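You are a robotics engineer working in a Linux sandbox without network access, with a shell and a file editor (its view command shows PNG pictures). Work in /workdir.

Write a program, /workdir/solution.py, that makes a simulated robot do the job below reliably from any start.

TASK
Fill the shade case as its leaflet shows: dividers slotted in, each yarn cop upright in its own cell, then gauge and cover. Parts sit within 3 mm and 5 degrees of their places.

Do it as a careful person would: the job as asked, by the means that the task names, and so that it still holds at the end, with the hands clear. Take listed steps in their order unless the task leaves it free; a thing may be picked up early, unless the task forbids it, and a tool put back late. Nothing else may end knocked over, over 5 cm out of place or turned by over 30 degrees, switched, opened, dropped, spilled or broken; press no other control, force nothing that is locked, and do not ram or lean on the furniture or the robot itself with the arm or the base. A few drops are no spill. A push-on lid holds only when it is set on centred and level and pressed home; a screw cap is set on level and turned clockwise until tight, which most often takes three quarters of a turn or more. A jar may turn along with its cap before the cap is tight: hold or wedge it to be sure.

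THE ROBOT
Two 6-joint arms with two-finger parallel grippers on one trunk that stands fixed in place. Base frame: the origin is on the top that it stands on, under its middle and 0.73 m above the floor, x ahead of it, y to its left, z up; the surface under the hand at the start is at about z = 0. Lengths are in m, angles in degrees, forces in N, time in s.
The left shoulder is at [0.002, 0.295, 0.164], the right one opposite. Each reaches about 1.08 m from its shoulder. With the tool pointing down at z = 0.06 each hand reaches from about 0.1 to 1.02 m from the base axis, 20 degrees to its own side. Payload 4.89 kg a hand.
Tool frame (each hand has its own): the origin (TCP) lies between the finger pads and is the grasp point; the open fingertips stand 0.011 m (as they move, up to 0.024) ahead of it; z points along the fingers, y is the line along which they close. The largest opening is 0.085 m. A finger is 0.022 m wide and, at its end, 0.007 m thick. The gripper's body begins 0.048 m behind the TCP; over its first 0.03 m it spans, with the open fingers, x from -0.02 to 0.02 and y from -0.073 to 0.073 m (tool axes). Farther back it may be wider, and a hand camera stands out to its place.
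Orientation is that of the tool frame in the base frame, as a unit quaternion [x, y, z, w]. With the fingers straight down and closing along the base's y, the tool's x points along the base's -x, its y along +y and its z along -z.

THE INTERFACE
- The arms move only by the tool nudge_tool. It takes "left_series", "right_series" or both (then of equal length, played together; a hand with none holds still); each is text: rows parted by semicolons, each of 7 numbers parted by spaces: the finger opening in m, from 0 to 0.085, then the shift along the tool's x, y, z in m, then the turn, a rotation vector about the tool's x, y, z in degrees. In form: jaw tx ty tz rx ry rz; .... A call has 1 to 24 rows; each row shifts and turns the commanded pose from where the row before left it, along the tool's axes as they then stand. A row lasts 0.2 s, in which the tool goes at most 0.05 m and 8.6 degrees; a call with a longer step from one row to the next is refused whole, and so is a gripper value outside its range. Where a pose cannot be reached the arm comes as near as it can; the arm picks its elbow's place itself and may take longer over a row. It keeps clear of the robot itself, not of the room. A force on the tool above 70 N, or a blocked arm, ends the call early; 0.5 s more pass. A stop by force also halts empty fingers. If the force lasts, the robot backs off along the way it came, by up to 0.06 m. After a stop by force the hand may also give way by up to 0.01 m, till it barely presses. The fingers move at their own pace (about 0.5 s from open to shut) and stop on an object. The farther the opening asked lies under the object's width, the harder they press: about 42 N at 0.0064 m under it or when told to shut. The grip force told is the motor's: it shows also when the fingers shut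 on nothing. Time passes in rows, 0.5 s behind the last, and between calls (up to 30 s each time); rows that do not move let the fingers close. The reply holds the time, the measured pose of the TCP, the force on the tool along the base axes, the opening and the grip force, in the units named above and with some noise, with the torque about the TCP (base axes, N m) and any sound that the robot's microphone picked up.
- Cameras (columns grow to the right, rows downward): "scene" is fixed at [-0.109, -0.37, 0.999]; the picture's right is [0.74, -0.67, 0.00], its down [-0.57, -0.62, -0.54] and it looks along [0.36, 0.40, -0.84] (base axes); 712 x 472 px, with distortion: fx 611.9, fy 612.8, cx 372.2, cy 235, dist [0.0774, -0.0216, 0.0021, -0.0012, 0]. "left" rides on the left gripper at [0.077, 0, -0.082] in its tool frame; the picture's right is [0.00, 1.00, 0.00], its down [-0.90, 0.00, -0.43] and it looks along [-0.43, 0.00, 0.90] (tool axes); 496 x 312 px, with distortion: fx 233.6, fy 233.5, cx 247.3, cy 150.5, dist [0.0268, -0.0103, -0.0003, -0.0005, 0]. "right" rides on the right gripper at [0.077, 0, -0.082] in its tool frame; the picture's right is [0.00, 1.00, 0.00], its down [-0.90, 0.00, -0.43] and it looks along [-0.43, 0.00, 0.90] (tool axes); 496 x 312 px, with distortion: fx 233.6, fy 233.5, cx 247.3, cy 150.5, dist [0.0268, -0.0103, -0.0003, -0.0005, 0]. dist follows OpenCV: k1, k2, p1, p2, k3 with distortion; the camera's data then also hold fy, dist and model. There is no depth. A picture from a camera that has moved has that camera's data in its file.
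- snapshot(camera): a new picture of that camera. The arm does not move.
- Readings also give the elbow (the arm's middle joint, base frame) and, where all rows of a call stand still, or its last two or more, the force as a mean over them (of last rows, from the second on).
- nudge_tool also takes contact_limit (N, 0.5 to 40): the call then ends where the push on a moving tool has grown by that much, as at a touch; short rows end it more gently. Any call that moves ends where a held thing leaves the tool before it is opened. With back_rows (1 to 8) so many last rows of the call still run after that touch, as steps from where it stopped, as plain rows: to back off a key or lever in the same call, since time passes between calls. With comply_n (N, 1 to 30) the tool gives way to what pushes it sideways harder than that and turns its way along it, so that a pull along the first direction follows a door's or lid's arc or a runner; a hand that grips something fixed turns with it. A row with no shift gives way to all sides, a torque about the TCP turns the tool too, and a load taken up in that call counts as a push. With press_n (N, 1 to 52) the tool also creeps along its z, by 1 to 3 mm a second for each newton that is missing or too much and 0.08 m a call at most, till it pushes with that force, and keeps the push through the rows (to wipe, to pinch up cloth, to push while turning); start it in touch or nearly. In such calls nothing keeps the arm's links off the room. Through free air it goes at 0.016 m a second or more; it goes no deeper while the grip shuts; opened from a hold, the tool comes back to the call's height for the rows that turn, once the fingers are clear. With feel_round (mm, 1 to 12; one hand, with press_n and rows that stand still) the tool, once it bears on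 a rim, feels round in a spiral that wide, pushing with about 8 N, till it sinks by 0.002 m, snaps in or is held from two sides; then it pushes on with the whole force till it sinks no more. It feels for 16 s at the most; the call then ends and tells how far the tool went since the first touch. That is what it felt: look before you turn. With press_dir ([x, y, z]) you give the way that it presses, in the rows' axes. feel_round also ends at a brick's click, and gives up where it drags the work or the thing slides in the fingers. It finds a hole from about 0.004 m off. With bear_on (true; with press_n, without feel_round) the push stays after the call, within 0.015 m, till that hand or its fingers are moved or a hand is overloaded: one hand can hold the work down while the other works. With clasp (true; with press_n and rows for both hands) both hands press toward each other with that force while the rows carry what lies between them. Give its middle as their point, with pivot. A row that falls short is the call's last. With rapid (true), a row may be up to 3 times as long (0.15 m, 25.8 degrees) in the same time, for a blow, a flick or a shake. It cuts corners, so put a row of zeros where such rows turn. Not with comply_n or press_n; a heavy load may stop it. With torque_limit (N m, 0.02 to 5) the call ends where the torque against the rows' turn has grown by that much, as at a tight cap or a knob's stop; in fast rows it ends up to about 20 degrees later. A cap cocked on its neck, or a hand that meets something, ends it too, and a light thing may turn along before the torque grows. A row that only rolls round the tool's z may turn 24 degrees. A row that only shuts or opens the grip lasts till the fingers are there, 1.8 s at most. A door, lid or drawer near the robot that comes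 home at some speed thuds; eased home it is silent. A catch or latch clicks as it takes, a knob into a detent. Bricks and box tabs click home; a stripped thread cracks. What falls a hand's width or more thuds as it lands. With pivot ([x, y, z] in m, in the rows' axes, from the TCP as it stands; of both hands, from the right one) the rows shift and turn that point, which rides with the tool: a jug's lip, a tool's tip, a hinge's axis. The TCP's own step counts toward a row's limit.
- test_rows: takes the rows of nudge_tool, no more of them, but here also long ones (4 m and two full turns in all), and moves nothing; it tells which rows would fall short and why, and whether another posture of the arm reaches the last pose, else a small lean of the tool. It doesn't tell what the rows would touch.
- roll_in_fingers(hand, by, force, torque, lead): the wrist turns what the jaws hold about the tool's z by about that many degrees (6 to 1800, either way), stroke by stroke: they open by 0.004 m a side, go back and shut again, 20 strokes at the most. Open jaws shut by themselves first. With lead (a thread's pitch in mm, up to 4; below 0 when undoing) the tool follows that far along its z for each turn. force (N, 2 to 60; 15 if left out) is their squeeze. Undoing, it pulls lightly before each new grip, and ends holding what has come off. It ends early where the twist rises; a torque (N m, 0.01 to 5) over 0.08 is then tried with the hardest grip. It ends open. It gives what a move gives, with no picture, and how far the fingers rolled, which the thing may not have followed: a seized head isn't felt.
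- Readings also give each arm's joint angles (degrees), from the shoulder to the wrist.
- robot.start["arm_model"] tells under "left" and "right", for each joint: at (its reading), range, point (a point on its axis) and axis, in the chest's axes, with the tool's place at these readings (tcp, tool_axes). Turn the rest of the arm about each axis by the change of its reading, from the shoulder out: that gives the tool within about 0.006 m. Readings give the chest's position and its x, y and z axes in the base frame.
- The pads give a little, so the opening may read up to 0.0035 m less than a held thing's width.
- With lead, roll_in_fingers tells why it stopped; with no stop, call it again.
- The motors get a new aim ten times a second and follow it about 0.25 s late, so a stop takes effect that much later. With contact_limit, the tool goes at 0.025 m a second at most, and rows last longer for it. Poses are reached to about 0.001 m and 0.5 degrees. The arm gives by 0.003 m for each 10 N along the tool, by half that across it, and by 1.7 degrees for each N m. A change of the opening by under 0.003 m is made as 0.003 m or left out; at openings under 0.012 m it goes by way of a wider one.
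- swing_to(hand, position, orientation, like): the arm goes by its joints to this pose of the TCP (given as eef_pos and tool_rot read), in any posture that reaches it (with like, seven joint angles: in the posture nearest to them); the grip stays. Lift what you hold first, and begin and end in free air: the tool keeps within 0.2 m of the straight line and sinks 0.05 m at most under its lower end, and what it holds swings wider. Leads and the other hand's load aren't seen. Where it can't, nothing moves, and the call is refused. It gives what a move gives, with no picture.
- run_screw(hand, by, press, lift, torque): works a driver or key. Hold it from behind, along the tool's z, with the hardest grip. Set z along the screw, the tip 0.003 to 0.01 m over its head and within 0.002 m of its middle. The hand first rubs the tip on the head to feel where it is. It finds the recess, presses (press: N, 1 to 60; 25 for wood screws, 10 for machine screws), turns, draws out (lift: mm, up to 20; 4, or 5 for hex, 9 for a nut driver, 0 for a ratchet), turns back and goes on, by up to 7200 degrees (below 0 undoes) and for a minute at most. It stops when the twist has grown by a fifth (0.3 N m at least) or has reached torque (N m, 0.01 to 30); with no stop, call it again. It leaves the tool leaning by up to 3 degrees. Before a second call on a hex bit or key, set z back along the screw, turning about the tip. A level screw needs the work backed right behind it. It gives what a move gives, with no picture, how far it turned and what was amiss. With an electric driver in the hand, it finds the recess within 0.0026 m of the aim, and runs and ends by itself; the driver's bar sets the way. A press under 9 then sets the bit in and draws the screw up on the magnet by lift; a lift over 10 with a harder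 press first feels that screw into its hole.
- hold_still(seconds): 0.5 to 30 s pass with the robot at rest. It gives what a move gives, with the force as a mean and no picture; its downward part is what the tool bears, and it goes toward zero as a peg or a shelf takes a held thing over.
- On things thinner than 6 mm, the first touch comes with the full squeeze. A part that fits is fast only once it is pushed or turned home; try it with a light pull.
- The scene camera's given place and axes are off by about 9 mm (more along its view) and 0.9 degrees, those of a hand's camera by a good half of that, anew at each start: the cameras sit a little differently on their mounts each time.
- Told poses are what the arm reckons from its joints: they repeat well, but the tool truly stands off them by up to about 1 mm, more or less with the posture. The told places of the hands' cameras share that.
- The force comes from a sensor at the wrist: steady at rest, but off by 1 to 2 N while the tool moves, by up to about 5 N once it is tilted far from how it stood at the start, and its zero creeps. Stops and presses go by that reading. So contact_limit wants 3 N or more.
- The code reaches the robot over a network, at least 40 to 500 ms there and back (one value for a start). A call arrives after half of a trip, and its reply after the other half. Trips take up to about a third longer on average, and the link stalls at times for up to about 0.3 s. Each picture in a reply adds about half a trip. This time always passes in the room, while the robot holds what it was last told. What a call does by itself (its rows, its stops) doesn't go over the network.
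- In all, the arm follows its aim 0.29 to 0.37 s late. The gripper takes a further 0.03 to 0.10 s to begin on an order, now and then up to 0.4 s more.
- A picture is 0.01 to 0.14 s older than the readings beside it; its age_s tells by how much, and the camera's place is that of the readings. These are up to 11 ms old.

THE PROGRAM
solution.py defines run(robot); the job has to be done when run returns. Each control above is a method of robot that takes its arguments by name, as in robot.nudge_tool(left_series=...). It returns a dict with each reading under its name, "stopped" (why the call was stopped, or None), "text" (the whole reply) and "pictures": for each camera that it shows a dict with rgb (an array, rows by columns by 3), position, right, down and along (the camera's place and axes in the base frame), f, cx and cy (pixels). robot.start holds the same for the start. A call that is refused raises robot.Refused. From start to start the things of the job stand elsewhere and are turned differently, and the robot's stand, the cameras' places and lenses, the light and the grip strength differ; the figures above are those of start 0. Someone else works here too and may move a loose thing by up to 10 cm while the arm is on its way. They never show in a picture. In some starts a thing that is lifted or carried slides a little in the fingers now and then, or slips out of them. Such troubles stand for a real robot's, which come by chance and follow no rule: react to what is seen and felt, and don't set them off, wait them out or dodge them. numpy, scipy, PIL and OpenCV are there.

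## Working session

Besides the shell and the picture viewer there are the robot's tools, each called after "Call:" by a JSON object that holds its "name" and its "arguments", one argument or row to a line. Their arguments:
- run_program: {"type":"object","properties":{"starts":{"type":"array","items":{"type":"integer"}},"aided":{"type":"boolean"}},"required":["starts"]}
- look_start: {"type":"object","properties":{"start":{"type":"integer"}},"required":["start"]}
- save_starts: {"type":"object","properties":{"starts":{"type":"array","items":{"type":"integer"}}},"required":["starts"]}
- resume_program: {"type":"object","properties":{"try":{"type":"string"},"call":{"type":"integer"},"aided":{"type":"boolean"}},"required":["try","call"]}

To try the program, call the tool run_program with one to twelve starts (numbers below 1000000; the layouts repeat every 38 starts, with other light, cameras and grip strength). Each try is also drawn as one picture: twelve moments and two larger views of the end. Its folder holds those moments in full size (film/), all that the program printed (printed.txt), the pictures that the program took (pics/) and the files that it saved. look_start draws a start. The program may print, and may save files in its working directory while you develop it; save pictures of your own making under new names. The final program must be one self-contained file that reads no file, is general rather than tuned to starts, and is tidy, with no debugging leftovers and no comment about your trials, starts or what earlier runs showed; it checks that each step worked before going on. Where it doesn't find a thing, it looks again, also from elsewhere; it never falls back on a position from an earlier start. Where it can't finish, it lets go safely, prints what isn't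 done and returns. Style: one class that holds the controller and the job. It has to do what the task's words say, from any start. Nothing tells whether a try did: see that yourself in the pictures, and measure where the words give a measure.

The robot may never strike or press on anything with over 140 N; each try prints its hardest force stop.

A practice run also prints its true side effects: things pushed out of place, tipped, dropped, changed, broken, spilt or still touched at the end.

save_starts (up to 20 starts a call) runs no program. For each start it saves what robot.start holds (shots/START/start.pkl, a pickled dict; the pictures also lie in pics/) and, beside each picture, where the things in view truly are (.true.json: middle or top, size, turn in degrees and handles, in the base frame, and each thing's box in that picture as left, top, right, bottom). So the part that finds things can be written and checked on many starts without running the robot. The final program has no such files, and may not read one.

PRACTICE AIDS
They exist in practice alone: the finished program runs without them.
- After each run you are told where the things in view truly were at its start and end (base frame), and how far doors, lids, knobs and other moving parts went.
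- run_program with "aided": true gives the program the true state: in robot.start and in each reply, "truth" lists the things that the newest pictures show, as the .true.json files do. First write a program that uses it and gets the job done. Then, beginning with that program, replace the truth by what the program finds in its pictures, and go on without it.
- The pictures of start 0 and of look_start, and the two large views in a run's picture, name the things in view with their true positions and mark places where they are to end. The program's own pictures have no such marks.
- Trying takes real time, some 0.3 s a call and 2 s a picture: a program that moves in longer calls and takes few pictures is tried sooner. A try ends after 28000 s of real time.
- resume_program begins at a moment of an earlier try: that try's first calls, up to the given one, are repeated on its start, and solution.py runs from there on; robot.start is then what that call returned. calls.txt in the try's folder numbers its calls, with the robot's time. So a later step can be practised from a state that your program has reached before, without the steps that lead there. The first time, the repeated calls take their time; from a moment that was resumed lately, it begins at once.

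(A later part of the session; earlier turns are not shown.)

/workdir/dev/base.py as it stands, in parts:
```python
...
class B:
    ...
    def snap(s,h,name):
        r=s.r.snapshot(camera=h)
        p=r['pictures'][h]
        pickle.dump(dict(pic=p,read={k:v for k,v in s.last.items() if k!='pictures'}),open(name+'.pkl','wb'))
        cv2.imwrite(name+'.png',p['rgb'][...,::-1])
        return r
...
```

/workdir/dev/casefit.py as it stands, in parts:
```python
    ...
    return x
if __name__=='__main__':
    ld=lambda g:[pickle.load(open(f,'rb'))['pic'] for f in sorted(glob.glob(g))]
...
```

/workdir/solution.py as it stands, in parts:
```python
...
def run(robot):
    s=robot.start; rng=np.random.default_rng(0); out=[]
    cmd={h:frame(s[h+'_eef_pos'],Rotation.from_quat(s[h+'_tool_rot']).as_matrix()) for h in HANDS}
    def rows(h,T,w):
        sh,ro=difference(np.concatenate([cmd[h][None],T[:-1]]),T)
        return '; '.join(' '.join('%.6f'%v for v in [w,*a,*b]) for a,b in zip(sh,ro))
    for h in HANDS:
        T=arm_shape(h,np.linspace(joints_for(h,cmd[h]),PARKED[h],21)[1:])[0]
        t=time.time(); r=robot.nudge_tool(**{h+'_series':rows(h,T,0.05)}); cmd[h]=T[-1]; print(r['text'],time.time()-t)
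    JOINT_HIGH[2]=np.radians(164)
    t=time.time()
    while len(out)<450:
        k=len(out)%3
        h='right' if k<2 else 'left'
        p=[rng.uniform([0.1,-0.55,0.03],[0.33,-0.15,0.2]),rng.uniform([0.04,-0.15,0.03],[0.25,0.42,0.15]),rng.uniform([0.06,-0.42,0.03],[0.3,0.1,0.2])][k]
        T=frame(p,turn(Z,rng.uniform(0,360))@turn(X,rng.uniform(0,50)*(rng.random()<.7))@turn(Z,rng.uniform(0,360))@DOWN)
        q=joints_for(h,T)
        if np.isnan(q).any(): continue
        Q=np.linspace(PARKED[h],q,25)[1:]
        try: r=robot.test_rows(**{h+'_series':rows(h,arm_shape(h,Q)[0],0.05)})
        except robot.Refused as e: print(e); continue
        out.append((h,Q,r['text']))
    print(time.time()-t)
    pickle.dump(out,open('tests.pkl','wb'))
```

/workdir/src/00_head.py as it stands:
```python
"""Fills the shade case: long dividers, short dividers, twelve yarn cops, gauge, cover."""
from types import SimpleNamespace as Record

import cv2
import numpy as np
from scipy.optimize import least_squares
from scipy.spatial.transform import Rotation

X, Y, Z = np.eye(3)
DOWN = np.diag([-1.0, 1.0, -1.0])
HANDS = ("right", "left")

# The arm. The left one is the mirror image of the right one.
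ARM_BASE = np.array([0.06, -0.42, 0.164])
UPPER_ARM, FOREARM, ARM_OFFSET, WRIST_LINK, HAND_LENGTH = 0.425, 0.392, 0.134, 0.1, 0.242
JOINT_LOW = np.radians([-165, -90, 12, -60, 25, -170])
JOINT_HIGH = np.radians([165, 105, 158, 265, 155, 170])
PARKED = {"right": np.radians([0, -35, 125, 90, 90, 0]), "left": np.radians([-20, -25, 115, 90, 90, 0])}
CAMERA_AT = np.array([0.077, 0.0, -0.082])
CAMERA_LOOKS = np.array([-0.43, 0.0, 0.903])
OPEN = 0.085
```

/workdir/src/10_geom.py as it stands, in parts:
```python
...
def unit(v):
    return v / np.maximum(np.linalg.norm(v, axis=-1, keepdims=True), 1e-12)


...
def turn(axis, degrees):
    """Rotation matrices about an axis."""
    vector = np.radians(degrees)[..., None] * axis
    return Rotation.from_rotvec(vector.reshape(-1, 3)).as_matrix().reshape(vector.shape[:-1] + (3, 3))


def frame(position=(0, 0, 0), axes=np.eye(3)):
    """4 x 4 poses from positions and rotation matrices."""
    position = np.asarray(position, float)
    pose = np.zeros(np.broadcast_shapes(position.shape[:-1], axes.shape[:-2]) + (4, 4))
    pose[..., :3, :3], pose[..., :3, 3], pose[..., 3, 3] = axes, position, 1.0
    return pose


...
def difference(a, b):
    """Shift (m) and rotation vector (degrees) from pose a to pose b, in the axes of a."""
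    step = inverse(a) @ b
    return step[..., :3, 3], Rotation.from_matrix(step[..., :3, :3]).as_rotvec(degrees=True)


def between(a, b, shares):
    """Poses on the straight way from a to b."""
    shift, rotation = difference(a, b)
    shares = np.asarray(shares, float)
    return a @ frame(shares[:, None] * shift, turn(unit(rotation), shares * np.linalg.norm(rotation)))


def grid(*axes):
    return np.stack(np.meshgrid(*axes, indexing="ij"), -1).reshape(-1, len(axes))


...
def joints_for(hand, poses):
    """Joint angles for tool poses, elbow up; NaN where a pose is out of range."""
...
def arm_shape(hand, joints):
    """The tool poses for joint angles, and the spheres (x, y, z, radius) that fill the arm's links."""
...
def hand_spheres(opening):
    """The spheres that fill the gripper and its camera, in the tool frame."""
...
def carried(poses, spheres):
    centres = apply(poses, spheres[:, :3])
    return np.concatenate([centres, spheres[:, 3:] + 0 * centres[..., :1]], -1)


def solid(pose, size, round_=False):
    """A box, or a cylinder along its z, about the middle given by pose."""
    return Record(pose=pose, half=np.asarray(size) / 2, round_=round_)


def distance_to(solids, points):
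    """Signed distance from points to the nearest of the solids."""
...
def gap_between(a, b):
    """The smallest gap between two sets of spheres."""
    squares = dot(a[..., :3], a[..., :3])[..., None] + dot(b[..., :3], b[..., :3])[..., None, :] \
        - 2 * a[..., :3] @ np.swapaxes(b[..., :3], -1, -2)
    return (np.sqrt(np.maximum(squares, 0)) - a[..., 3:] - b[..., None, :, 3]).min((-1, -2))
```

```bash
cd /workdir; cat >> src/00_head.py <<'E'
POST = np.array([[0, 0, 0.02, 0.055], [0, 0, 0.07, 0.055], [0.03, 0, 0.12, 0.035]]
                + [[-0.02 - 0.16 * k, 0, 0.1 + 0.7 * k, 0.03] for k in np.linspace(0, 1, 20)])

# Heights over the table, and the parts' sizes along their own axes (z is up as they are to stand).
MAT, CASE_FLOOR, RIM = 0.009, 0.0167, 0.0477
SIZE = {"long": (0.201, 0.004, 0.03), "short": (0.151, 0.004, 0.03), "gauge": (0.07, 0.005, 0.046),
        "cop": (0.036, 0.036, 0.069), "cover": (0.222, 0.188, 0.106)}
E
cat > src/50_motion.py <<'E'


class ShadeCaseJob:
    """Drives the two arms, keeps track of the things on the bench and fills the case."""

    def __init__(self, robot):
        self.robot = robot
        self.state = robot.start
        self.random = np.random.default_rng(0)
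        self.aim = {hand: self.measured(hand) for hand in HANDS}
        self.jaw = {hand: OPEN for hand in HANDS}
        self.held = {hand: None for hand in HANDS}
        self.mount = {hand: np.eye(4) for hand in HANDS}
        self.case = None
        self.things = []
        self.stands = []

    # ------------------------------------------------------------ moving

    def measured(self, hand):
        return frame(self.state[hand + "_eef_pos"], Rotation.from_quat(self.state[hand + "_tool_rot"]).as_matrix())

    def joints(self, hand):
        return np.radians(np.delete(self.state[hand + "_joint angles"], 2))

    def opening(self, hand):
        return self.state[hand + "_width"]

    def send(self, hand, poses, rest=0, **options):
        """Plays poses as rows; tells whether all of them ran."""
        poses = np.concatenate([poses, np.repeat(poses[-1:], rest, 0)])
        for part in np.array_split(poses, -(-len(poses) // 24)):
            steps = np.hstack(difference(np.concatenate([self.aim[hand][None], part[:-1]]), part))
            rows = "; ".join(" ".join(f"{value:.6f}" for value in (self.jaw[hand], *step)) for step in steps)
            self.state = self.robot.nudge_tool(**{hand + "_series": rows}, **options)
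            shift, rotation = difference(part[-1], self.measured(hand))
            strayed = np.linalg.norm(shift) > 0.006 or np.linalg.norm(rotation) > 3
            self.aim[hand] = self.measured(hand) if strayed or self.state["stopped"] else part[-1]
            if strayed or self.state["stopped"]:
                return False
        return True

    def straight(self, hand, goal, step=0.03, **options):
        shift, rotation = difference(self.aim[hand], goal)
        count = int(max(np.linalg.norm(shift) / step, np.linalg.norm(rotation) / 7)) + 1
        return self.send(hand, between(self.aim[hand], goal, np.arange(1, count + 1) / count), **options)

    def travel(self, hand, goal):
        """Takes the tool to a pose by a way that is clear of everything; tells whether it got there."""
        way = self.route(hand, joints_for(hand, goal))
        if way is None:
            return False
        poses = arm_shape(hand, way)[0]
        shift, rotation = difference(poses[:-1], poses[1:])
        rows = np.r_[0, np.cumsum(np.maximum(np.linalg.norm(shift, axis=1) / 0.045, np.linalg.norm(rotation, axis=1) / 8))]
        marks = np.linspace(0, rows[-1], int(rows[-1]) + 2)[1:]
        poses = arm_shape(hand, np.stack([np.interp(marks, rows, angles) for angles in way.T], 1))[0]
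        return self.send(hand, poses, rest=1)

    def route(self, hand, goal):
        """Closely spaced joint angles from here to the goal, or None."""
        if np.isnan(goal).any():
            return None
        ends = np.stack([self.joints(hand), goal])
        poses = arm_shape(hand, ends)[0]
        raised = [joints_for(hand, frame(height * Z) @ poses) for height in (0.03, 0.07, 0.12, 0.2)]
        detours = [[]] + [[pair[side]] for pair in raised[:2] for side in (0, 1)] + [list(pair) for pair in raised]
        for _ in range(60):
            via = (ends.mean(0) + PARKED[hand]) / 2 + self.random.normal(0, 0.4, 6)
            first, last = self.random.integers(len(raised), size=2)
            legs = [raised[first][0], np.clip(via, JOINT_LOW, JOINT_HIGH), raised[last][1]]
            detours.append([leg for leg in legs if not np.isnan(leg).any()])
        room = self.clearance(hand, ends)
        for detour in detours:
            corners = np.array([ends[0], *detour, ends[1]])
            if np.isnan(corners).any():
                continue
            way = np.concatenate([np.linspace(a, b, int(np.abs((b - a) * [3, 3, 3, 1, 1, 1]).max() / 0.07) + 2)
                                  for a, b in zip(corners, corners[1:])])
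            gone = np.r_[0, np.cumsum(np.linalg.norm(np.diff(arm_shape(hand, way)[0][:, :3, 3], axis=0), axis=1))]
            needed = np.minimum(np.minimum(room[0] + 0.15 * gone, room[1] + 0.15 * (gone[-1] - gone)), 0.02) - 0.004
            if (self.clearance(hand, way) > needed).all():
                return way
        return None

    def body(self, hand):
        """The spheres that fill an arm and its hand as they stand."""
        tool, links = arm_shape(hand, self.joints(hand))
        return np.concatenate([links, carried(tool, hand_spheres(self.opening(hand)))])

    def clearance(self, hand, joints, opening=None, load=None, ignore=()):
        """How far the arm, its hand and its load stay from everything else, for rows of joint angles."""
        tool, links = arm_shape(hand, joints)
        gripper = carried(tool, hand_spheres(self.opening(hand) if opening is None else opening))
        if load is None and self.held[hand]:
            load, ignore = self.held[hand], (*ignore, self.held[hand])
        if load:
            gripper = np.concatenate([gripper, carried(tool @ load.grip, hull(load.kind))], 1)
        moving = np.concatenate([links[:, 8:], gripper], 1)
        own = gap_between(np.concatenate([links[:, -11:], gripper], 1), links[:, :16]) - 0.02
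        other = gap_between(moving, self.body(HANDS[hand == "right"])) - 0.012
        room = (distance_to(self.solids(ignore), moving[..., :3]) - moving[..., 3]).min(1)
        return np.min([own, other, gap_between(moving, POST), room], 0)

    def solids(self, ignore=()):
        """Everything on and round the bench that the arms have to keep clear of."""
        if self.case is None:
            return [solid(frame((0.5, 0, 0)), (2, 2, 0.24)), solid(frame((0.5, -1.02, 0)), (2, 1, 2)),
                    solid(frame((1.24, 0, 0)), (1, 2, 2)), solid(frame((0.68, 0, 0)), (0.2, 0.6, 0.46))]
        shapes = [solid(self.case @ frame(middle, turn(Y, lean)), size) for middle, lean, size in FIXTURES]
        loose = [thing for thing in self.things if thing.pose is not None and not any(thing is other for other in ignore)]
        return shapes + self.stands + [solid(thing.pose, SIZE[thing.kind], thing.kind == "cop") for thing in loose]

    def park(self, hand):
        return self.travel(hand, arm_shape(hand, PARKED[hand])[0])

    # ------------------------------------------------------------ looking

    def snap(self, hand):
        """A picture from a hand's camera, with all that is needed to measure in it."""
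        picture = self.robot.snapshot(camera=hand)["pictures"][hand]
        axes = Rotation.from_matrix(np.transpose([picture[name] for name in ("right", "down", "along")])).as_matrix()
        view = Record(hand=hand, rgb=np.asarray(picture["rgb"]), told=frame(picture["position"], axes),
                      focal=np.array([picture["f"], picture.get("fy", picture["f"])]),
                      centre=np.array([picture["cx"], picture["cy"]]), dist=np.array(picture.get("dist", [0.0] * 5)),
                      tool=self.measured(hand), robot=np.concatenate([POST] + [self.body(side) for side in HANDS]))
        view.pose = view.told @ self.mount[hand]
        return view

    def look(self, hand, target, offset, spread=25):
        """A picture of target, taken from as near to target + offset as the arm can put its camera."""
        distance, wanted = np.linalg.norm(offset), -unit(np.asarray(offset, float))
        sights = unit(wanted + np.r_[np.zeros((1, 3)), self.random.normal(0, np.radians(spread) / 2, (40, 3))])
        sights, rolls = np.repeat(sights, 18, 0), np.tile(np.arange(0, 360, 20), len(sights))
        flat = unit(np.cross(sights, turn(Z, rolls) @ X))
        axes = np.stack([np.cross(flat, sights), flat, sights], -1) @ turn(Y, 20)
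        poses = frame(target - distance * sights - axes @ CAMERA_AT, axes)
        joints = joints_for(hand, poses)
        cost = 4 * np.arccos(np.clip(sights @ wanted, -1, 1)) + 0.5 * np.arccos(-axes[:, 2, 2]) \
            + 0.5 * np.abs(joints - self.joints(hand)).max(1)
        order = [index for index in np.argsort(cost) if np.isfinite(cost[index])][:250]
        if not order:
            return None
        lines = target - np.linspace(0.1, 0.8, 8)[:, None] * distance * sights[order][:, None]
        lines = np.concatenate([lines, np.full(lines.shape[:2] + (1,), 0.02)], -1)
        seen = np.minimum(gap_between(lines, arm_shape(hand, joints[order])[1][:, :28]),
                          gap_between(lines, self.body(HANDS[hand == "right"]))) > 0
        for index in np.array(order)[seen & (self.clearance(hand, joints[order]) > 0.015)][:3]:
            if self.travel(hand, poses[index]):
                return self.snap(hand)
        return None
E
cat >> src/00_head.py <<'E'

# The bench in the case's frame (the middle of the cells, on the table): middle, lean about y, size.
FIXTURES = [((0, 0, -0.5), 0, (3, 3, 1)),                      # table
            ((0.11, 0.04, 0), 0, (0.6, 0.94, 2 * MAT)),        # mat
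            ((0, -1.115, 0), 0, (3, 1, 3)),                    # side wall
            ((0.93, 0, 0), 0, (1, 3, 3)),                      # back wall
            ((0.37, -0.015, 0.03), 40, (0.16, 0.45, 0.42)),    # leaflet
            ((-0.008, 0, 0), 0, (0.178, 0.212, 2 * RIM))]      # case
E
cat >> src/10_geom.py <<'E'


def hull(kind):
    """Small spheres along the edges of a part, in its own frame."""
    half = np.array(SIZE[kind]) / 2
    if kind == "cop":
        points = np.concatenate([turn(Z, np.arange(0, 360, 45)) @ (0.017 * X + z * Z) for z in (-0.034, -0.01, 0.015)]
                                + [[0.03 * Z]])
    else:
        points = grid(*[np.linspace(-h, h, int(h / 0.01) + 1) if h > 0.005 else [0.0] for h in half])
        points = points[(np.abs(points) > half - 0.004).sum(1) >= 2]
    return np.c_[points, np.full(len(points), 0.002)]
E
cat src/00_head.py src/10_geom.py src/50_motion.py > solution.py; cat >> solution.py <<'E'

import pickle,time
def run(robot):
    j=ShadeCaseJob(robot); out=[]; T={}; t0=time.time()
    def note(r):
        for t in r.get('truth',[]) if isinstance(r.get('truth'),list) else r['truth']['things']: T[(t['name'],tuple(t['centre']))]=t
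    snap=robot.snapshot
    class W:
        def __getattr__(s,k): return getattr(robot,k)
        def snapshot(s,**k):
            r=snap(**k); note(r); return r
    j.robot=W(); note(robot.start)
    def look(tag,h,t,o):
        v=j.look(h,np.array(t,float),np.array(o,float))
        print(tag,v is not None,j.state['clock'],round(time.time()-t0,1))
        if v: v.tag=tag; out.append(vars(v))
    print(j.park('left'))
    look('find','right',(0.35,0.0,0.03),(-0.05,-0.05,0.45))
    sd=[t for t in T.values() if 'short' in t['name']]
    C=np.array([sd[0]['centre'][0]-0.0644,max(t['centre'][1] for t in sd)+0.16,0]); j.case=frame(C)
    j.stands=[solid(frame((0.35,0,0)),(0.6,1.2,0.17)),solid(frame(C+[0.12,0.37,0]),(0.3,0.3,0.24))]
    for o in ((0,0,.2),(.1,.1,.2),(-.1,.12,.2),(-.08,-.14,.18),(.1,-.12,.2)): look('case','right',C+[0,0,.04],o)
    look('cop','right',C+(0.12,-0.3,0),(-0.05,0.05,0.36))
    look('cop','right',(0.2,-0.38,0),(0.18,0.06,0.3))
    look('cop','right',(0.15,-0.18,0),(0.14,0.05,0.33))
    look('cop','right',(0.17,0.05,0),(0.1,0,0.33))
    look('cop','right',C+(0.16,0,0),(-0.1,0,0.33))
    print(j.park('right'))
    look('kit','left',C+(-0.07,0.29,0.04),(0.1,0.05,0.26))
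    look('kit','left',C+(-0.07,0.29,0.04),(0.06,-0.12,0.24))
    look('kit','left',C+(0.12,0.37,0.08),(-0.03,0.02,0.3))
    for o in ((0,0,.2),(.1,.1,.2),(-.1,.12,.2),(-.08,-.14,.18),(.1,-.12,.2)): look('case','left',C+[0,0,.04],o)
    pickle.dump(dict(views=out,truth=list(T.values()),C=C),open('survey.pkl','wb'))
E
```

```text
(no output)
```

Call:
{"name": "run_program", "arguments": {
  "starts": [0,5,13,14],
  "aided": true
}}

```text
start 0: the program ran to its end; ended at 57 s after 40 calls; force stops 0; side effects: none; picture: runs/011_start0/film.png
truly, at the start (base frame, m): long divider middle [0.225, 0.37, 0.026], turned -90.0 degrees; long divider middle [0.275, 0.37, 0.026], turned -90.0 degrees; short divider middle [0.42, -0.07, 0.026], turned 0.0 degrees; short divider middle [0.42, -0.11, 0.026], turned 0.0 degrees; short divider middle [0.42, -0.15, 0.026], turned 0.0 degrees; red yarn cop middle [0.402, -0.405, 0.018], turned -1.0 degrees; pink yarn cop middle [0.202, -0.013, 0.044], turned 88.0 degrees; orange yarn cop middle [0.491, -0.263, 0.044], turned -149.0 degrees; yellow yarn cop middle [0.434, -0.221, 0.044], turned -90.0 degrees; green yarn cop middle [0.28, -0.339, 0.044], turned 48.0 degrees; teal yarn cop middle [0.375, -0.276, 0.044], turned -100.0 degrees; blue yarn cop middle [0.296, -0.084, 0.044], turned 159.0 degrees; purple yarn cop middle [0.229, -0.272, 0.044], turned 177.0 degrees; white yarn cop middle [0.524, 0.003, 0.044], turned 31.0 degrees; grey yarn cop middle [0.298, -0.157, 0.044], turned -118.0 degrees; brown yarn cop middle [0.498, -0.203, 0.044], turned -12.0 degrees
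truly, at the end (base frame, m): long divider middle [0.225, 0.37, 0.026], turned -90.0 degrees; long divider middle [0.275, 0.37, 0.026], turned -90.0 degrees; short divider middle [0.42, -0.07, 0.026], turned 0.0 degrees; short divider middle [0.42, -0.11, 0.026], turned 0.0 degrees; short divider middle [0.42, -0.15, 0.026], turned 0.0 degrees; red yarn cop middle [0.402, -0.405, 0.018], turned -1.0 degrees; pink yarn cop middle [0.202, -0.013, 0.044], turned 88.0 degrees; orange yarn cop middle [0.491, -0.263, 0.044], turned -149.0 degrees; yellow yarn cop middle [0.434, -0.221, 0.044], turned -90.0 degrees; green yarn cop middle [0.28, -0.339, 0.044], turned 48.0 degrees; teal yarn cop middle [0.375, -0.276, 0.044], turned -100.0 degrees; blue yarn cop middle [0.296, -0.084, 0.044], turned 159.0 degrees; purple yarn cop middle [0.229, -0.272, 0.044], turned 177.0 degrees; white yarn cop middle [0.524, 0.003, 0.044], turned 31.0 degrees; grey yarn cop middle [0.298, -0.157, 0.044], turned -118.0 degrees; brown yarn cop middle [0.498, -0.203, 0.044], turned -12.0 degrees
True
find True 5.5 7.0
case True 8.1 10.2
case True 10.6 14.0
case True 13.2 17.2
case True 16.1 22.1
case True 19.1 26.3
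cop True 21.9 30.6
cop True 24.2 33.9
cop True 26.4 36.8
cop True 28.8 41.0
cop True 30.9 43.9
True
kit True 37.0 52.1
kit True 39.2 55.0
kit True 41.6 58.9
case True 44.7 62.8
case True 47.5 66.7
case True 50.6 70.6
case True 54.0 75.8
case True 56.6 79.2

start 5: the program ran to its end; ended at 57 s after 40 calls; force stops 0; side effects: none; picture: runs/011_start5/film.png
truly, at the start (base frame, m): long divider middle [0.176, 0.27, 0.026], turned -90.0 degrees; long divider middle [0.226, 0.27, 0.026], turned -90.0 degrees; short divider middle [0.371, -0.17, 0.026], turned 0.0 degrees; short divider middle [0.371, -0.21, 0.026], turned 0.0 degrees; short divider middle [0.371, -0.25, 0.026], turned 0.0 degrees; red yarn cop middle [0.422, -0.495, 0.018], turned -2.0 degrees; pink yarn cop middle [0.142, 0.032, 0.044], turned 47.0 degrees; orange yarn cop middle [0.249, -0.253, 0.044], turned -90.0 degrees; yellow yarn cop middle [0.464, -0.101, 0.044], turned 157.0 degrees; green yarn cop middle [0.075, -0.195, 0.018], turned 93.0 degrees; teal yarn cop middle [0.173, -0.395, 0.044], turned 32.0 degrees; blue yarn cop middle [0.168, -0.032, 0.044], turned 177.0 degrees; purple yarn cop middle [0.479, -0.287, 0.044], turned 104.0 degrees; white yarn cop middle [0.376, -0.408, 0.044], turned -104.0 degrees; grey yarn cop middle [0.193, -0.207, 0.044], turned -52.0 degrees; brown yarn cop middle [0.163, -0.126, 0.044], turned 89.0 degrees
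truly, at the end (base frame, m): long divider middle [0.176, 0.27, 0.026], turned -90.0 degrees; long divider middle [0.226, 0.27, 0.026], turned -90.0 degrees; short divider middle [0.371, -0.17, 0.026], turned 0.0 degrees; short divider middle [0.371, -0.21, 0.026], turned 0.0 degrees; short divider middle [0.371, -0.25, 0.026], turned 0.0 degrees; red yarn cop middle [0.422, -0.495, 0.018], turned -2.0 degrees; pink yarn cop middle [0.142, 0.032, 0.044], turned 47.0 degrees; orange yarn cop middle [0.249, -0.253, 0.044], turned -90.0 degrees; yellow yarn cop middle [0.464, -0.101, 0.044], turned 157.0 degrees; green yarn cop middle [0.075, -0.195, 0.018], turned 93.0 degrees; teal yarn cop middle [0.173, -0.395, 0.044], turned 32.0 degrees; blue yarn cop middle [0.168, -0.032, 0.044], turned 177.0 degrees; purple yarn cop middle [0.479, -0.287, 0.044], turned 104.0 degrees; white yarn cop middle [0.376, -0.408, 0.044], turned -104.0 degrees; grey yarn cop middle [0.193, -0.207, 0.044], turned -52.0 degrees; brown yarn cop middle [0.163, -0.126, 0.044], turned 89.0 degrees
True
find True 5.8 7.4
case True 8.2 10.6
case True 11.1 14.6
case True 13.7 18.5
case True 16.9 24.0
case True 20.0 28.3
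cop True 22.6 32.6
cop True 25.0 35.8
cop True 27.2 39.1
cop True 29.5 42.7
cop True 31.7 45.8
True
kit True 36.9 52.4
kit True 39.1 56.0
kit True 41.6 59.6
case True 44.8 63.5
case True 47.7 68.1
case True 50.9 71.7
case True 54.1 76.2
case True 56.6 79.2

start 13: the program ran to its end; ended at 67 s after 40 calls; force stops 0; side effects: none; picture: runs/011_start13/film.png
truly, at the start (base frame, m): long divider middle [0.175, 0.22, 0.026], turned -90.0 degrees; long divider middle [0.225, 0.22, 0.026], turned -90.0 degrees; short divider middle [0.371, -0.22, 0.026], turned 0.0 degrees; short divider middle [0.371, -0.26, 0.026], turned 0.0 degrees; short divider middle [0.371, -0.3, 0.026], turned 0.0 degrees; red yarn cop middle [0.265, -0.536, 0.018], turned 0.0 degrees; pink yarn cop middle [0.141, 0.035, 0.044], turned 171.0 degrees; orange yarn cop middle [0.464, -0.547, 0.018], turned 3.0 degrees; yellow yarn cop middle [0.464, -0.397, 0.044], turned 136.0 degrees; green yarn cop middle [0.24, -0.413, 0.044], turned -159.0 degrees; teal yarn cop middle [0.253, -0.289, 0.044], turned -32.0 degrees; purple yarn cop middle [0.072, -0.118, 0.018], turned -85.0 degrees; white yarn cop middle [0.404, -0.412, 0.044], turned 87.0 degrees; grey yarn cop middle [0.157, -0.029, 0.044], turned 104.0 degrees; brown yarn cop middle [0.175, -0.375, 0.044], turned 29.0 degrees; brass wraps gauge middle [0.28, 0.24, 0.032], turned -90.0 degrees
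truly, at the end (base frame, m): long divider middle [0.175, 0.22, 0.026], turned -90.0 degrees; long divider middle [0.225, 0.22, 0.026], turned -90.0 degrees; short divider middle [0.371, -0.22, 0.026], turned 0.0 degrees; short divider middle [0.371, -0.26, 0.026], turned 0.0 degrees; short divider middle [0.371, -0.3, 0.026], turned 0.0 degrees; red yarn cop middle [0.265, -0.536, 0.018], turned 0.0 degrees; pink yarn cop middle [0.141, 0.035, 0.044], turned 171.0 degrees; orange yarn cop middle [0.464, -0.547, 0.018], turned 3.0 degrees; yellow yarn cop middle [0.464, -0.397, 0.044], turned 136.0 degrees; green yarn cop middle [0.24, -0.413, 0.044], turned -159.0 degrees; teal yarn cop middle [0.253, -0.289, 0.044], turned -32.0 degrees; blue yarn cop middle [0.181, -0.303, 0.044], turned -90.0 degrees; purple yarn cop middle [0.072, -0.118, 0.018], turned -85.0 degrees; white yarn cop middle [0.404, -0.412, 0.044], turned 87.0 degrees; grey yarn cop middle [0.157, -0.029, 0.044], turned 104.0 degrees; brown yarn cop middle [0.175, -0.375, 0.044], turned 29.0 degrees
True
find True 6.6 8.1
case True 9.3 11.4
case True 12.0 15.5
case True 14.8 19.1
case True 18.6 25.2
case True 21.9 29.9
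cop True 25.0 34.5
cop True 27.6 38.4
cop True 30.1 42.6
cop True 32.8 45.9
cop True 35.7 49.6
True
kit True 41.3 56.9
kit True 43.8 60.1
kit True 46.4 64.1
case True 49.9 68.2
case True 52.4 72.1
case True 55.7 76.0
case True 60.5 81.6
case True 66.7 87.7

start 14: the program ran to its end; ended at 58 s after 40 calls; force stops 0; side effects: none; picture: runs/011_start14/film.png
truly, at the start (base frame, m): long divider middle [0.225, 0.32, 0.026], turned -90.0 degrees; long divider middle [0.275, 0.32, 0.026], turned -90.0 degrees; short divider middle [0.42, -0.12, 0.026], turned 0.0 degrees; short divider middle [0.42, -0.16, 0.026], turned 0.0 degrees; short divider middle [0.42, -0.2, 0.026], turned 0.0 degrees; red yarn cop middle [0.41, -0.242, 0.044], turned 94.0 degrees; pink yarn cop middle [0.126, -0.261, 0.018], turned 87.0 degrees; orange yarn cop middle [0.301, -0.144, 0.044], turned -31.0 degrees; yellow yarn cop middle [0.469, -0.28, 0.044], turned -11.0 degrees; green yarn cop middle [0.235, -0.369, 0.044], turned -150.0 degrees; teal yarn cop middle [0.502, -0.441, 0.018], turned 178.0 degrees; blue yarn cop middle [0.248, -0.216, 0.044], turned 82.0 degrees; purple yarn cop middle [0.368, -0.447, 0.018], turned 1.0 degrees; white yarn cop middle [0.485, -0.046, 0.044], turned -78.0 degrees; grey yarn cop middle [0.188, -0.072, 0.044], turned -123.0 degrees; brown yarn cop middle [0.301, -0.448, 0.018], turned -177.0 degrees
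truly, at the end (base frame, m): long divider middle [0.225, 0.32, 0.026], turned -90.0 degrees; long divider middle [0.275, 0.32, 0.026], turned -90.0 degrees; short divider middle [0.42, -0.12, 0.026], turned 0.0 degrees; short divider middle [0.42, -0.16, 0.026], turned 0.0 degrees; short divider middle [0.42, -0.2, 0.026], turned 0.0 degrees; red yarn cop middle [0.41, -0.242, 0.044], turned 94.0 degrees; pink yarn cop middle [0.126, -0.261, 0.018], turned 87.0 degrees; orange yarn cop middle [0.301, -0.144, 0.044], turned -31.0 degrees; yellow yarn cop middle [0.469, -0.28, 0.044], turned -11.0 degrees; green yarn cop middle [0.235, -0.369, 0.044], turned -150.0 degrees; teal yarn cop middle [0.502, -0.441, 0.018], turned 178.0 degrees; blue yarn cop middle [0.248, -0.216, 0.044], turned 82.0 degrees; purple yarn cop middle [0.368, -0.447, 0.018], turned 1.0 degrees; white yarn cop middle [0.485, -0.046, 0.044], turned -78.0 degrees; grey yarn cop middle [0.188, -0.072, 0.044], turned -123.0 degrees; brown yarn cop middle [0.301, -0.448, 0.018], turned -177.0 degrees
True
find True 5.9 8.5
case True 8.4 11.6
case True 11.2 15.5
case True 13.9 19.1
case True 17.0 24.9
case True 20.1 29.3
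cop True 23.0 33.9
cop True 25.5 37.6
cop True 27.9 40.9
cop True 30.2 44.5
cop True 32.5 47.3
True
kit True 38.0 53.9
kit True 40.3 57.3
kit True 42.8 60.8
case True 46.1 64.6
case True 49.0 68.7
case True 52.0 72.5
case True 55.5 77.0
case True 58.2 80.6
```

```bash
cd /workdir; ls runs
```

```text
002_start1
004_start0
005_start0
006_start0
007_start0
008_start0
009_start0
010_start1
011_start0
011_start13
011_start14
011_start5
```

```bash
cd /workdir; cat > dev/sv.py <<'E'
import sys,pickle,cv2,numpy as np
def tile(ims,c,sc=1.0,labels=None,out='/workdir/dev/v/t.png'):
    ims=[cv2.resize(np.ascontiguousarray(i),None,fx=sc,fy=sc,interpolation=cv2.INTER_AREA if sc<1 else cv2.INTER_CUBIC) for i in ims]
    ims=[np.dstack([i]*3) if i.ndim==2 else i for i in ims]
    if labels:
        for i,l in zip(ims,labels): cv2.putText(i,str(l),(4,14),0,0.45,(255,0,0),1)
    H=max(i.shape[0] for i in ims);W=max(i.shape[1] for i in ims)
    ims=[np.pad(i,((0,H-i.shape[0]),(0,W-i.shape[1]),(0,0))) for i in ims]
    while len(ims)%c: ims.append(np.zeros_like(ims[0]))
    cv2.imwrite(out,np.vstack([np.hstack(ims[i:i+c]) for i in range(0,len(ims),c)])[...,::-1])
if __name__=='__main__':
    d=pickle.load(open(sys.argv[1],'rb'))
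    tile([v['rgb'][::-1,::-1] for v in d['views']],4,1.0,[f"{i} {v['tag']}" for i,v in enumerate(d['views'])])
E
python dev/sv.py runs/011_start13/survey.pkl; python -c "
import pickle
for s in (0,5,13,14):
    d=pickle.load(open(f'runs/011_start{s}/survey.pkl','rb')); print([ (t['name'].split()[0]) for t in d['truth']],[t for t in d['truth'] if 'cover' in t['name'] or 'case' in t['name']])"
```

```text
['long', 'long', 'short', 'short', 'short', 'red', 'pink', 'orange', 'yellow', 'green', 'teal', 'blue', 'purple', 'white', 'grey', 'brown'] []
['long', 'long', 'short', 'short', 'short', 'red', 'pink', 'orange', 'yellow', 'green', 'teal', 'blue', 'purple', 'white', 'grey', 'brown'] []
['long', 'long', 'short', 'short', 'short', 'red', 'pink', 'orange', 'yellow', 'green', 'teal', 'purple', 'white', 'grey', 'brown', 'brass', 'blue', 'black'] []
['long', 'long', 'short', 'short', 'short', 'red', 'pink', 'orange', 'yellow', 'green', 'teal', 'blue', 'purple', 'white', 'grey', 'brown'] []
```

View /workdir/dev/v/t.png

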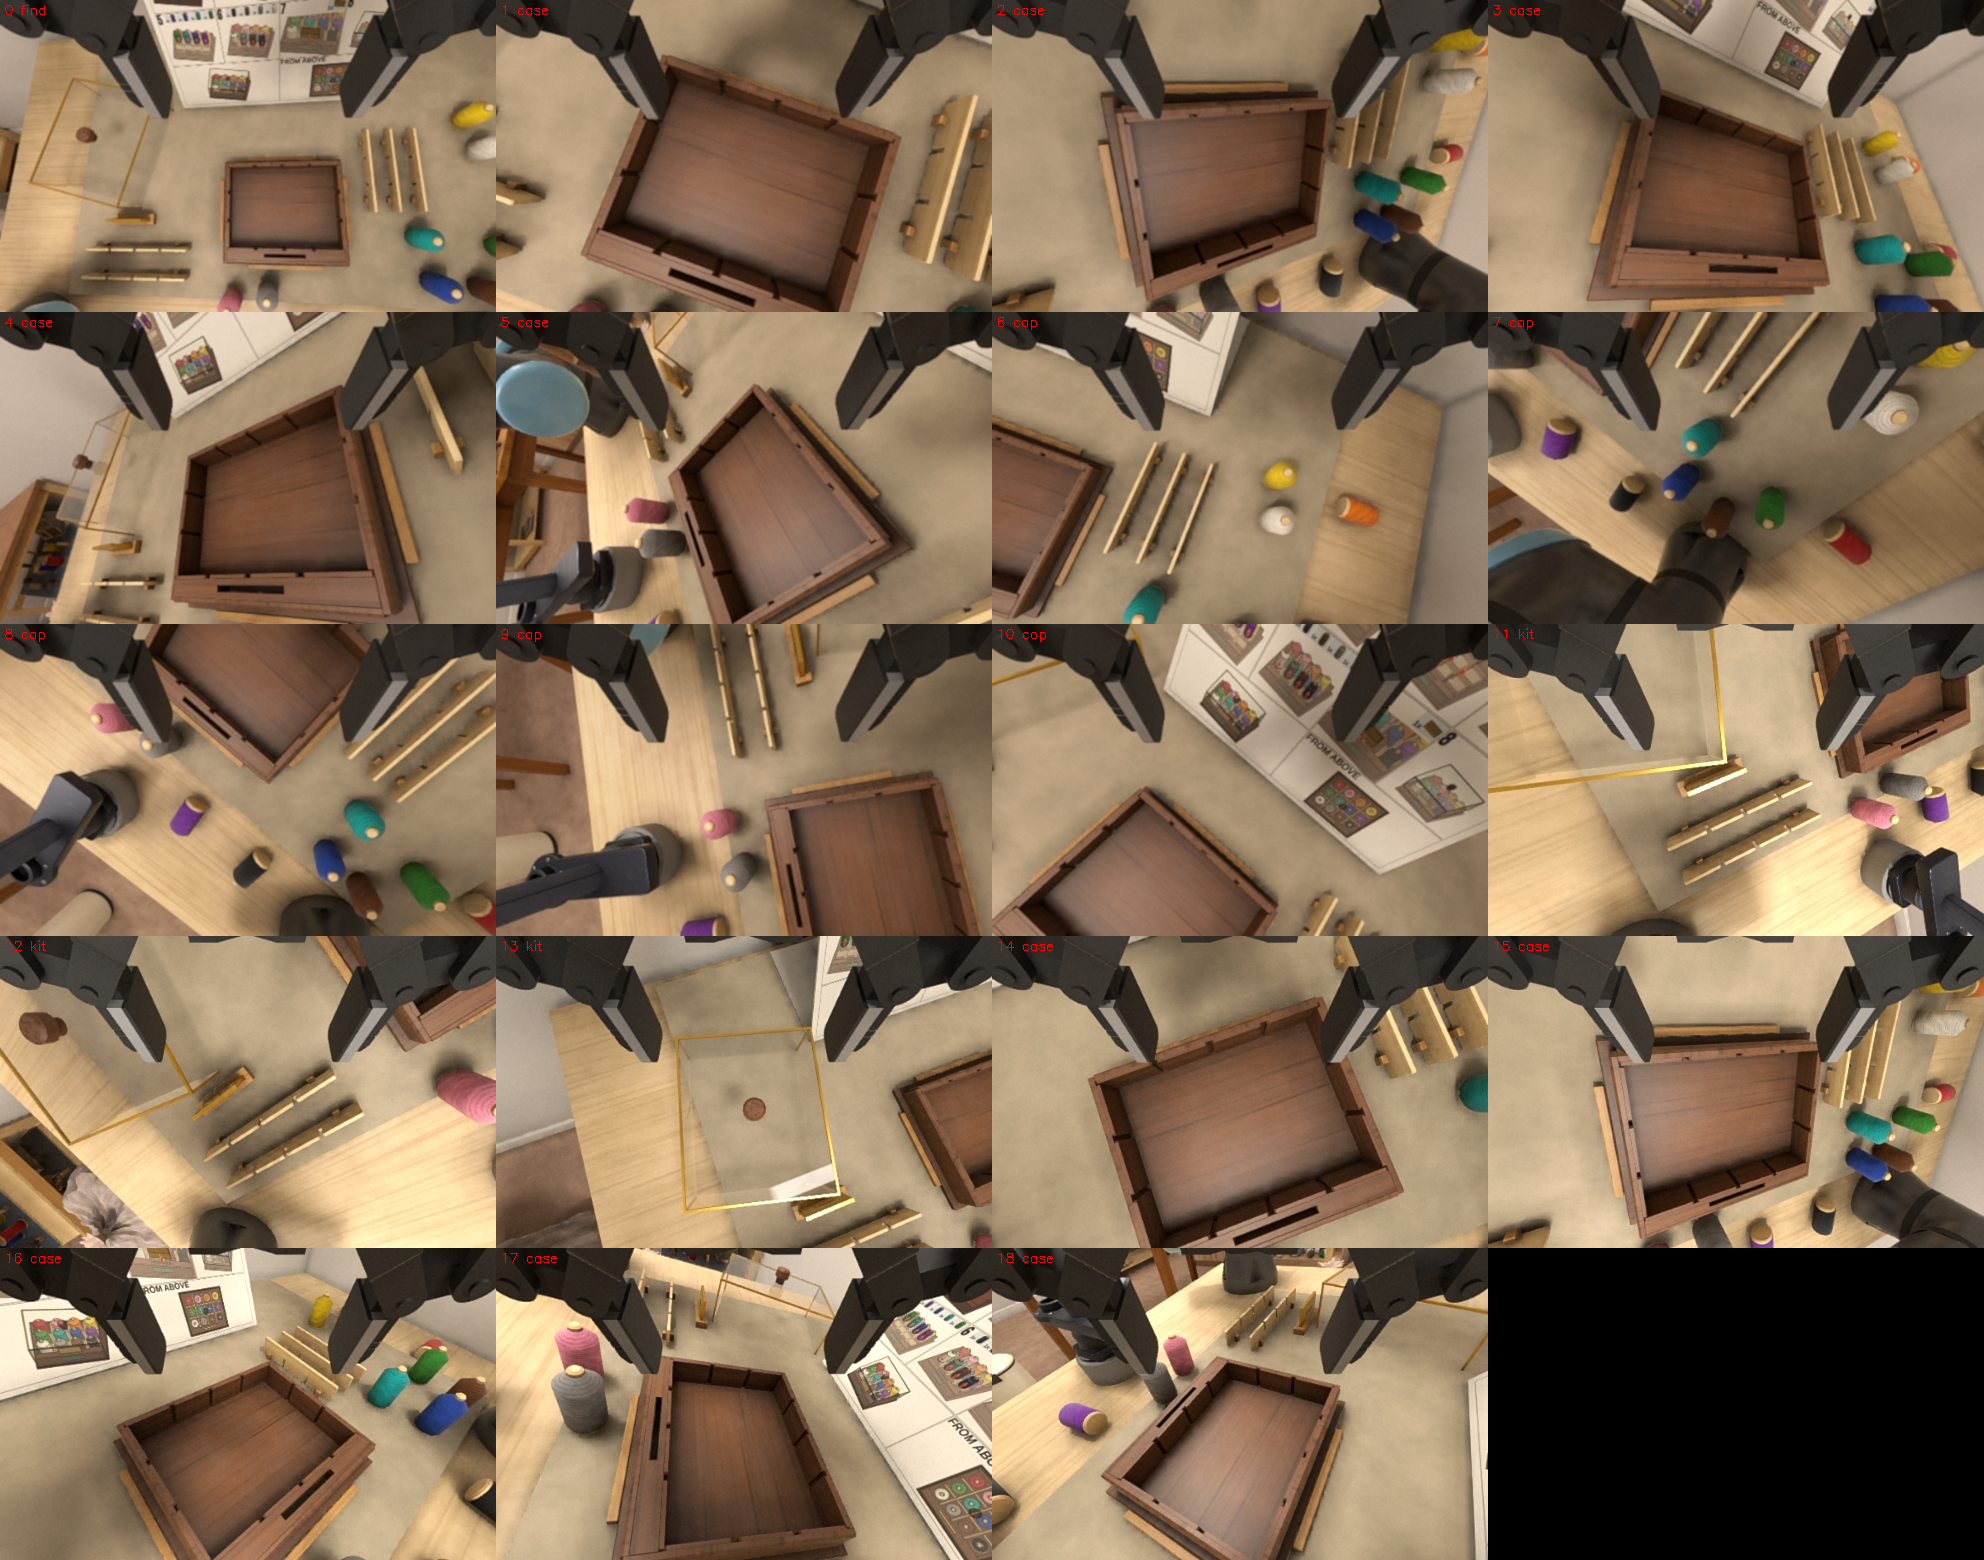

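```bash
cd /workdir; sed -i "s/        print(tag,v is not None.*/        if v is None: print(tag,'none')/; s/    print(j.park('left'))/    j.park('left')/; s/    print(j.park('right'))/    j.park('right')/" solution.py
```

```text
(no output)
```

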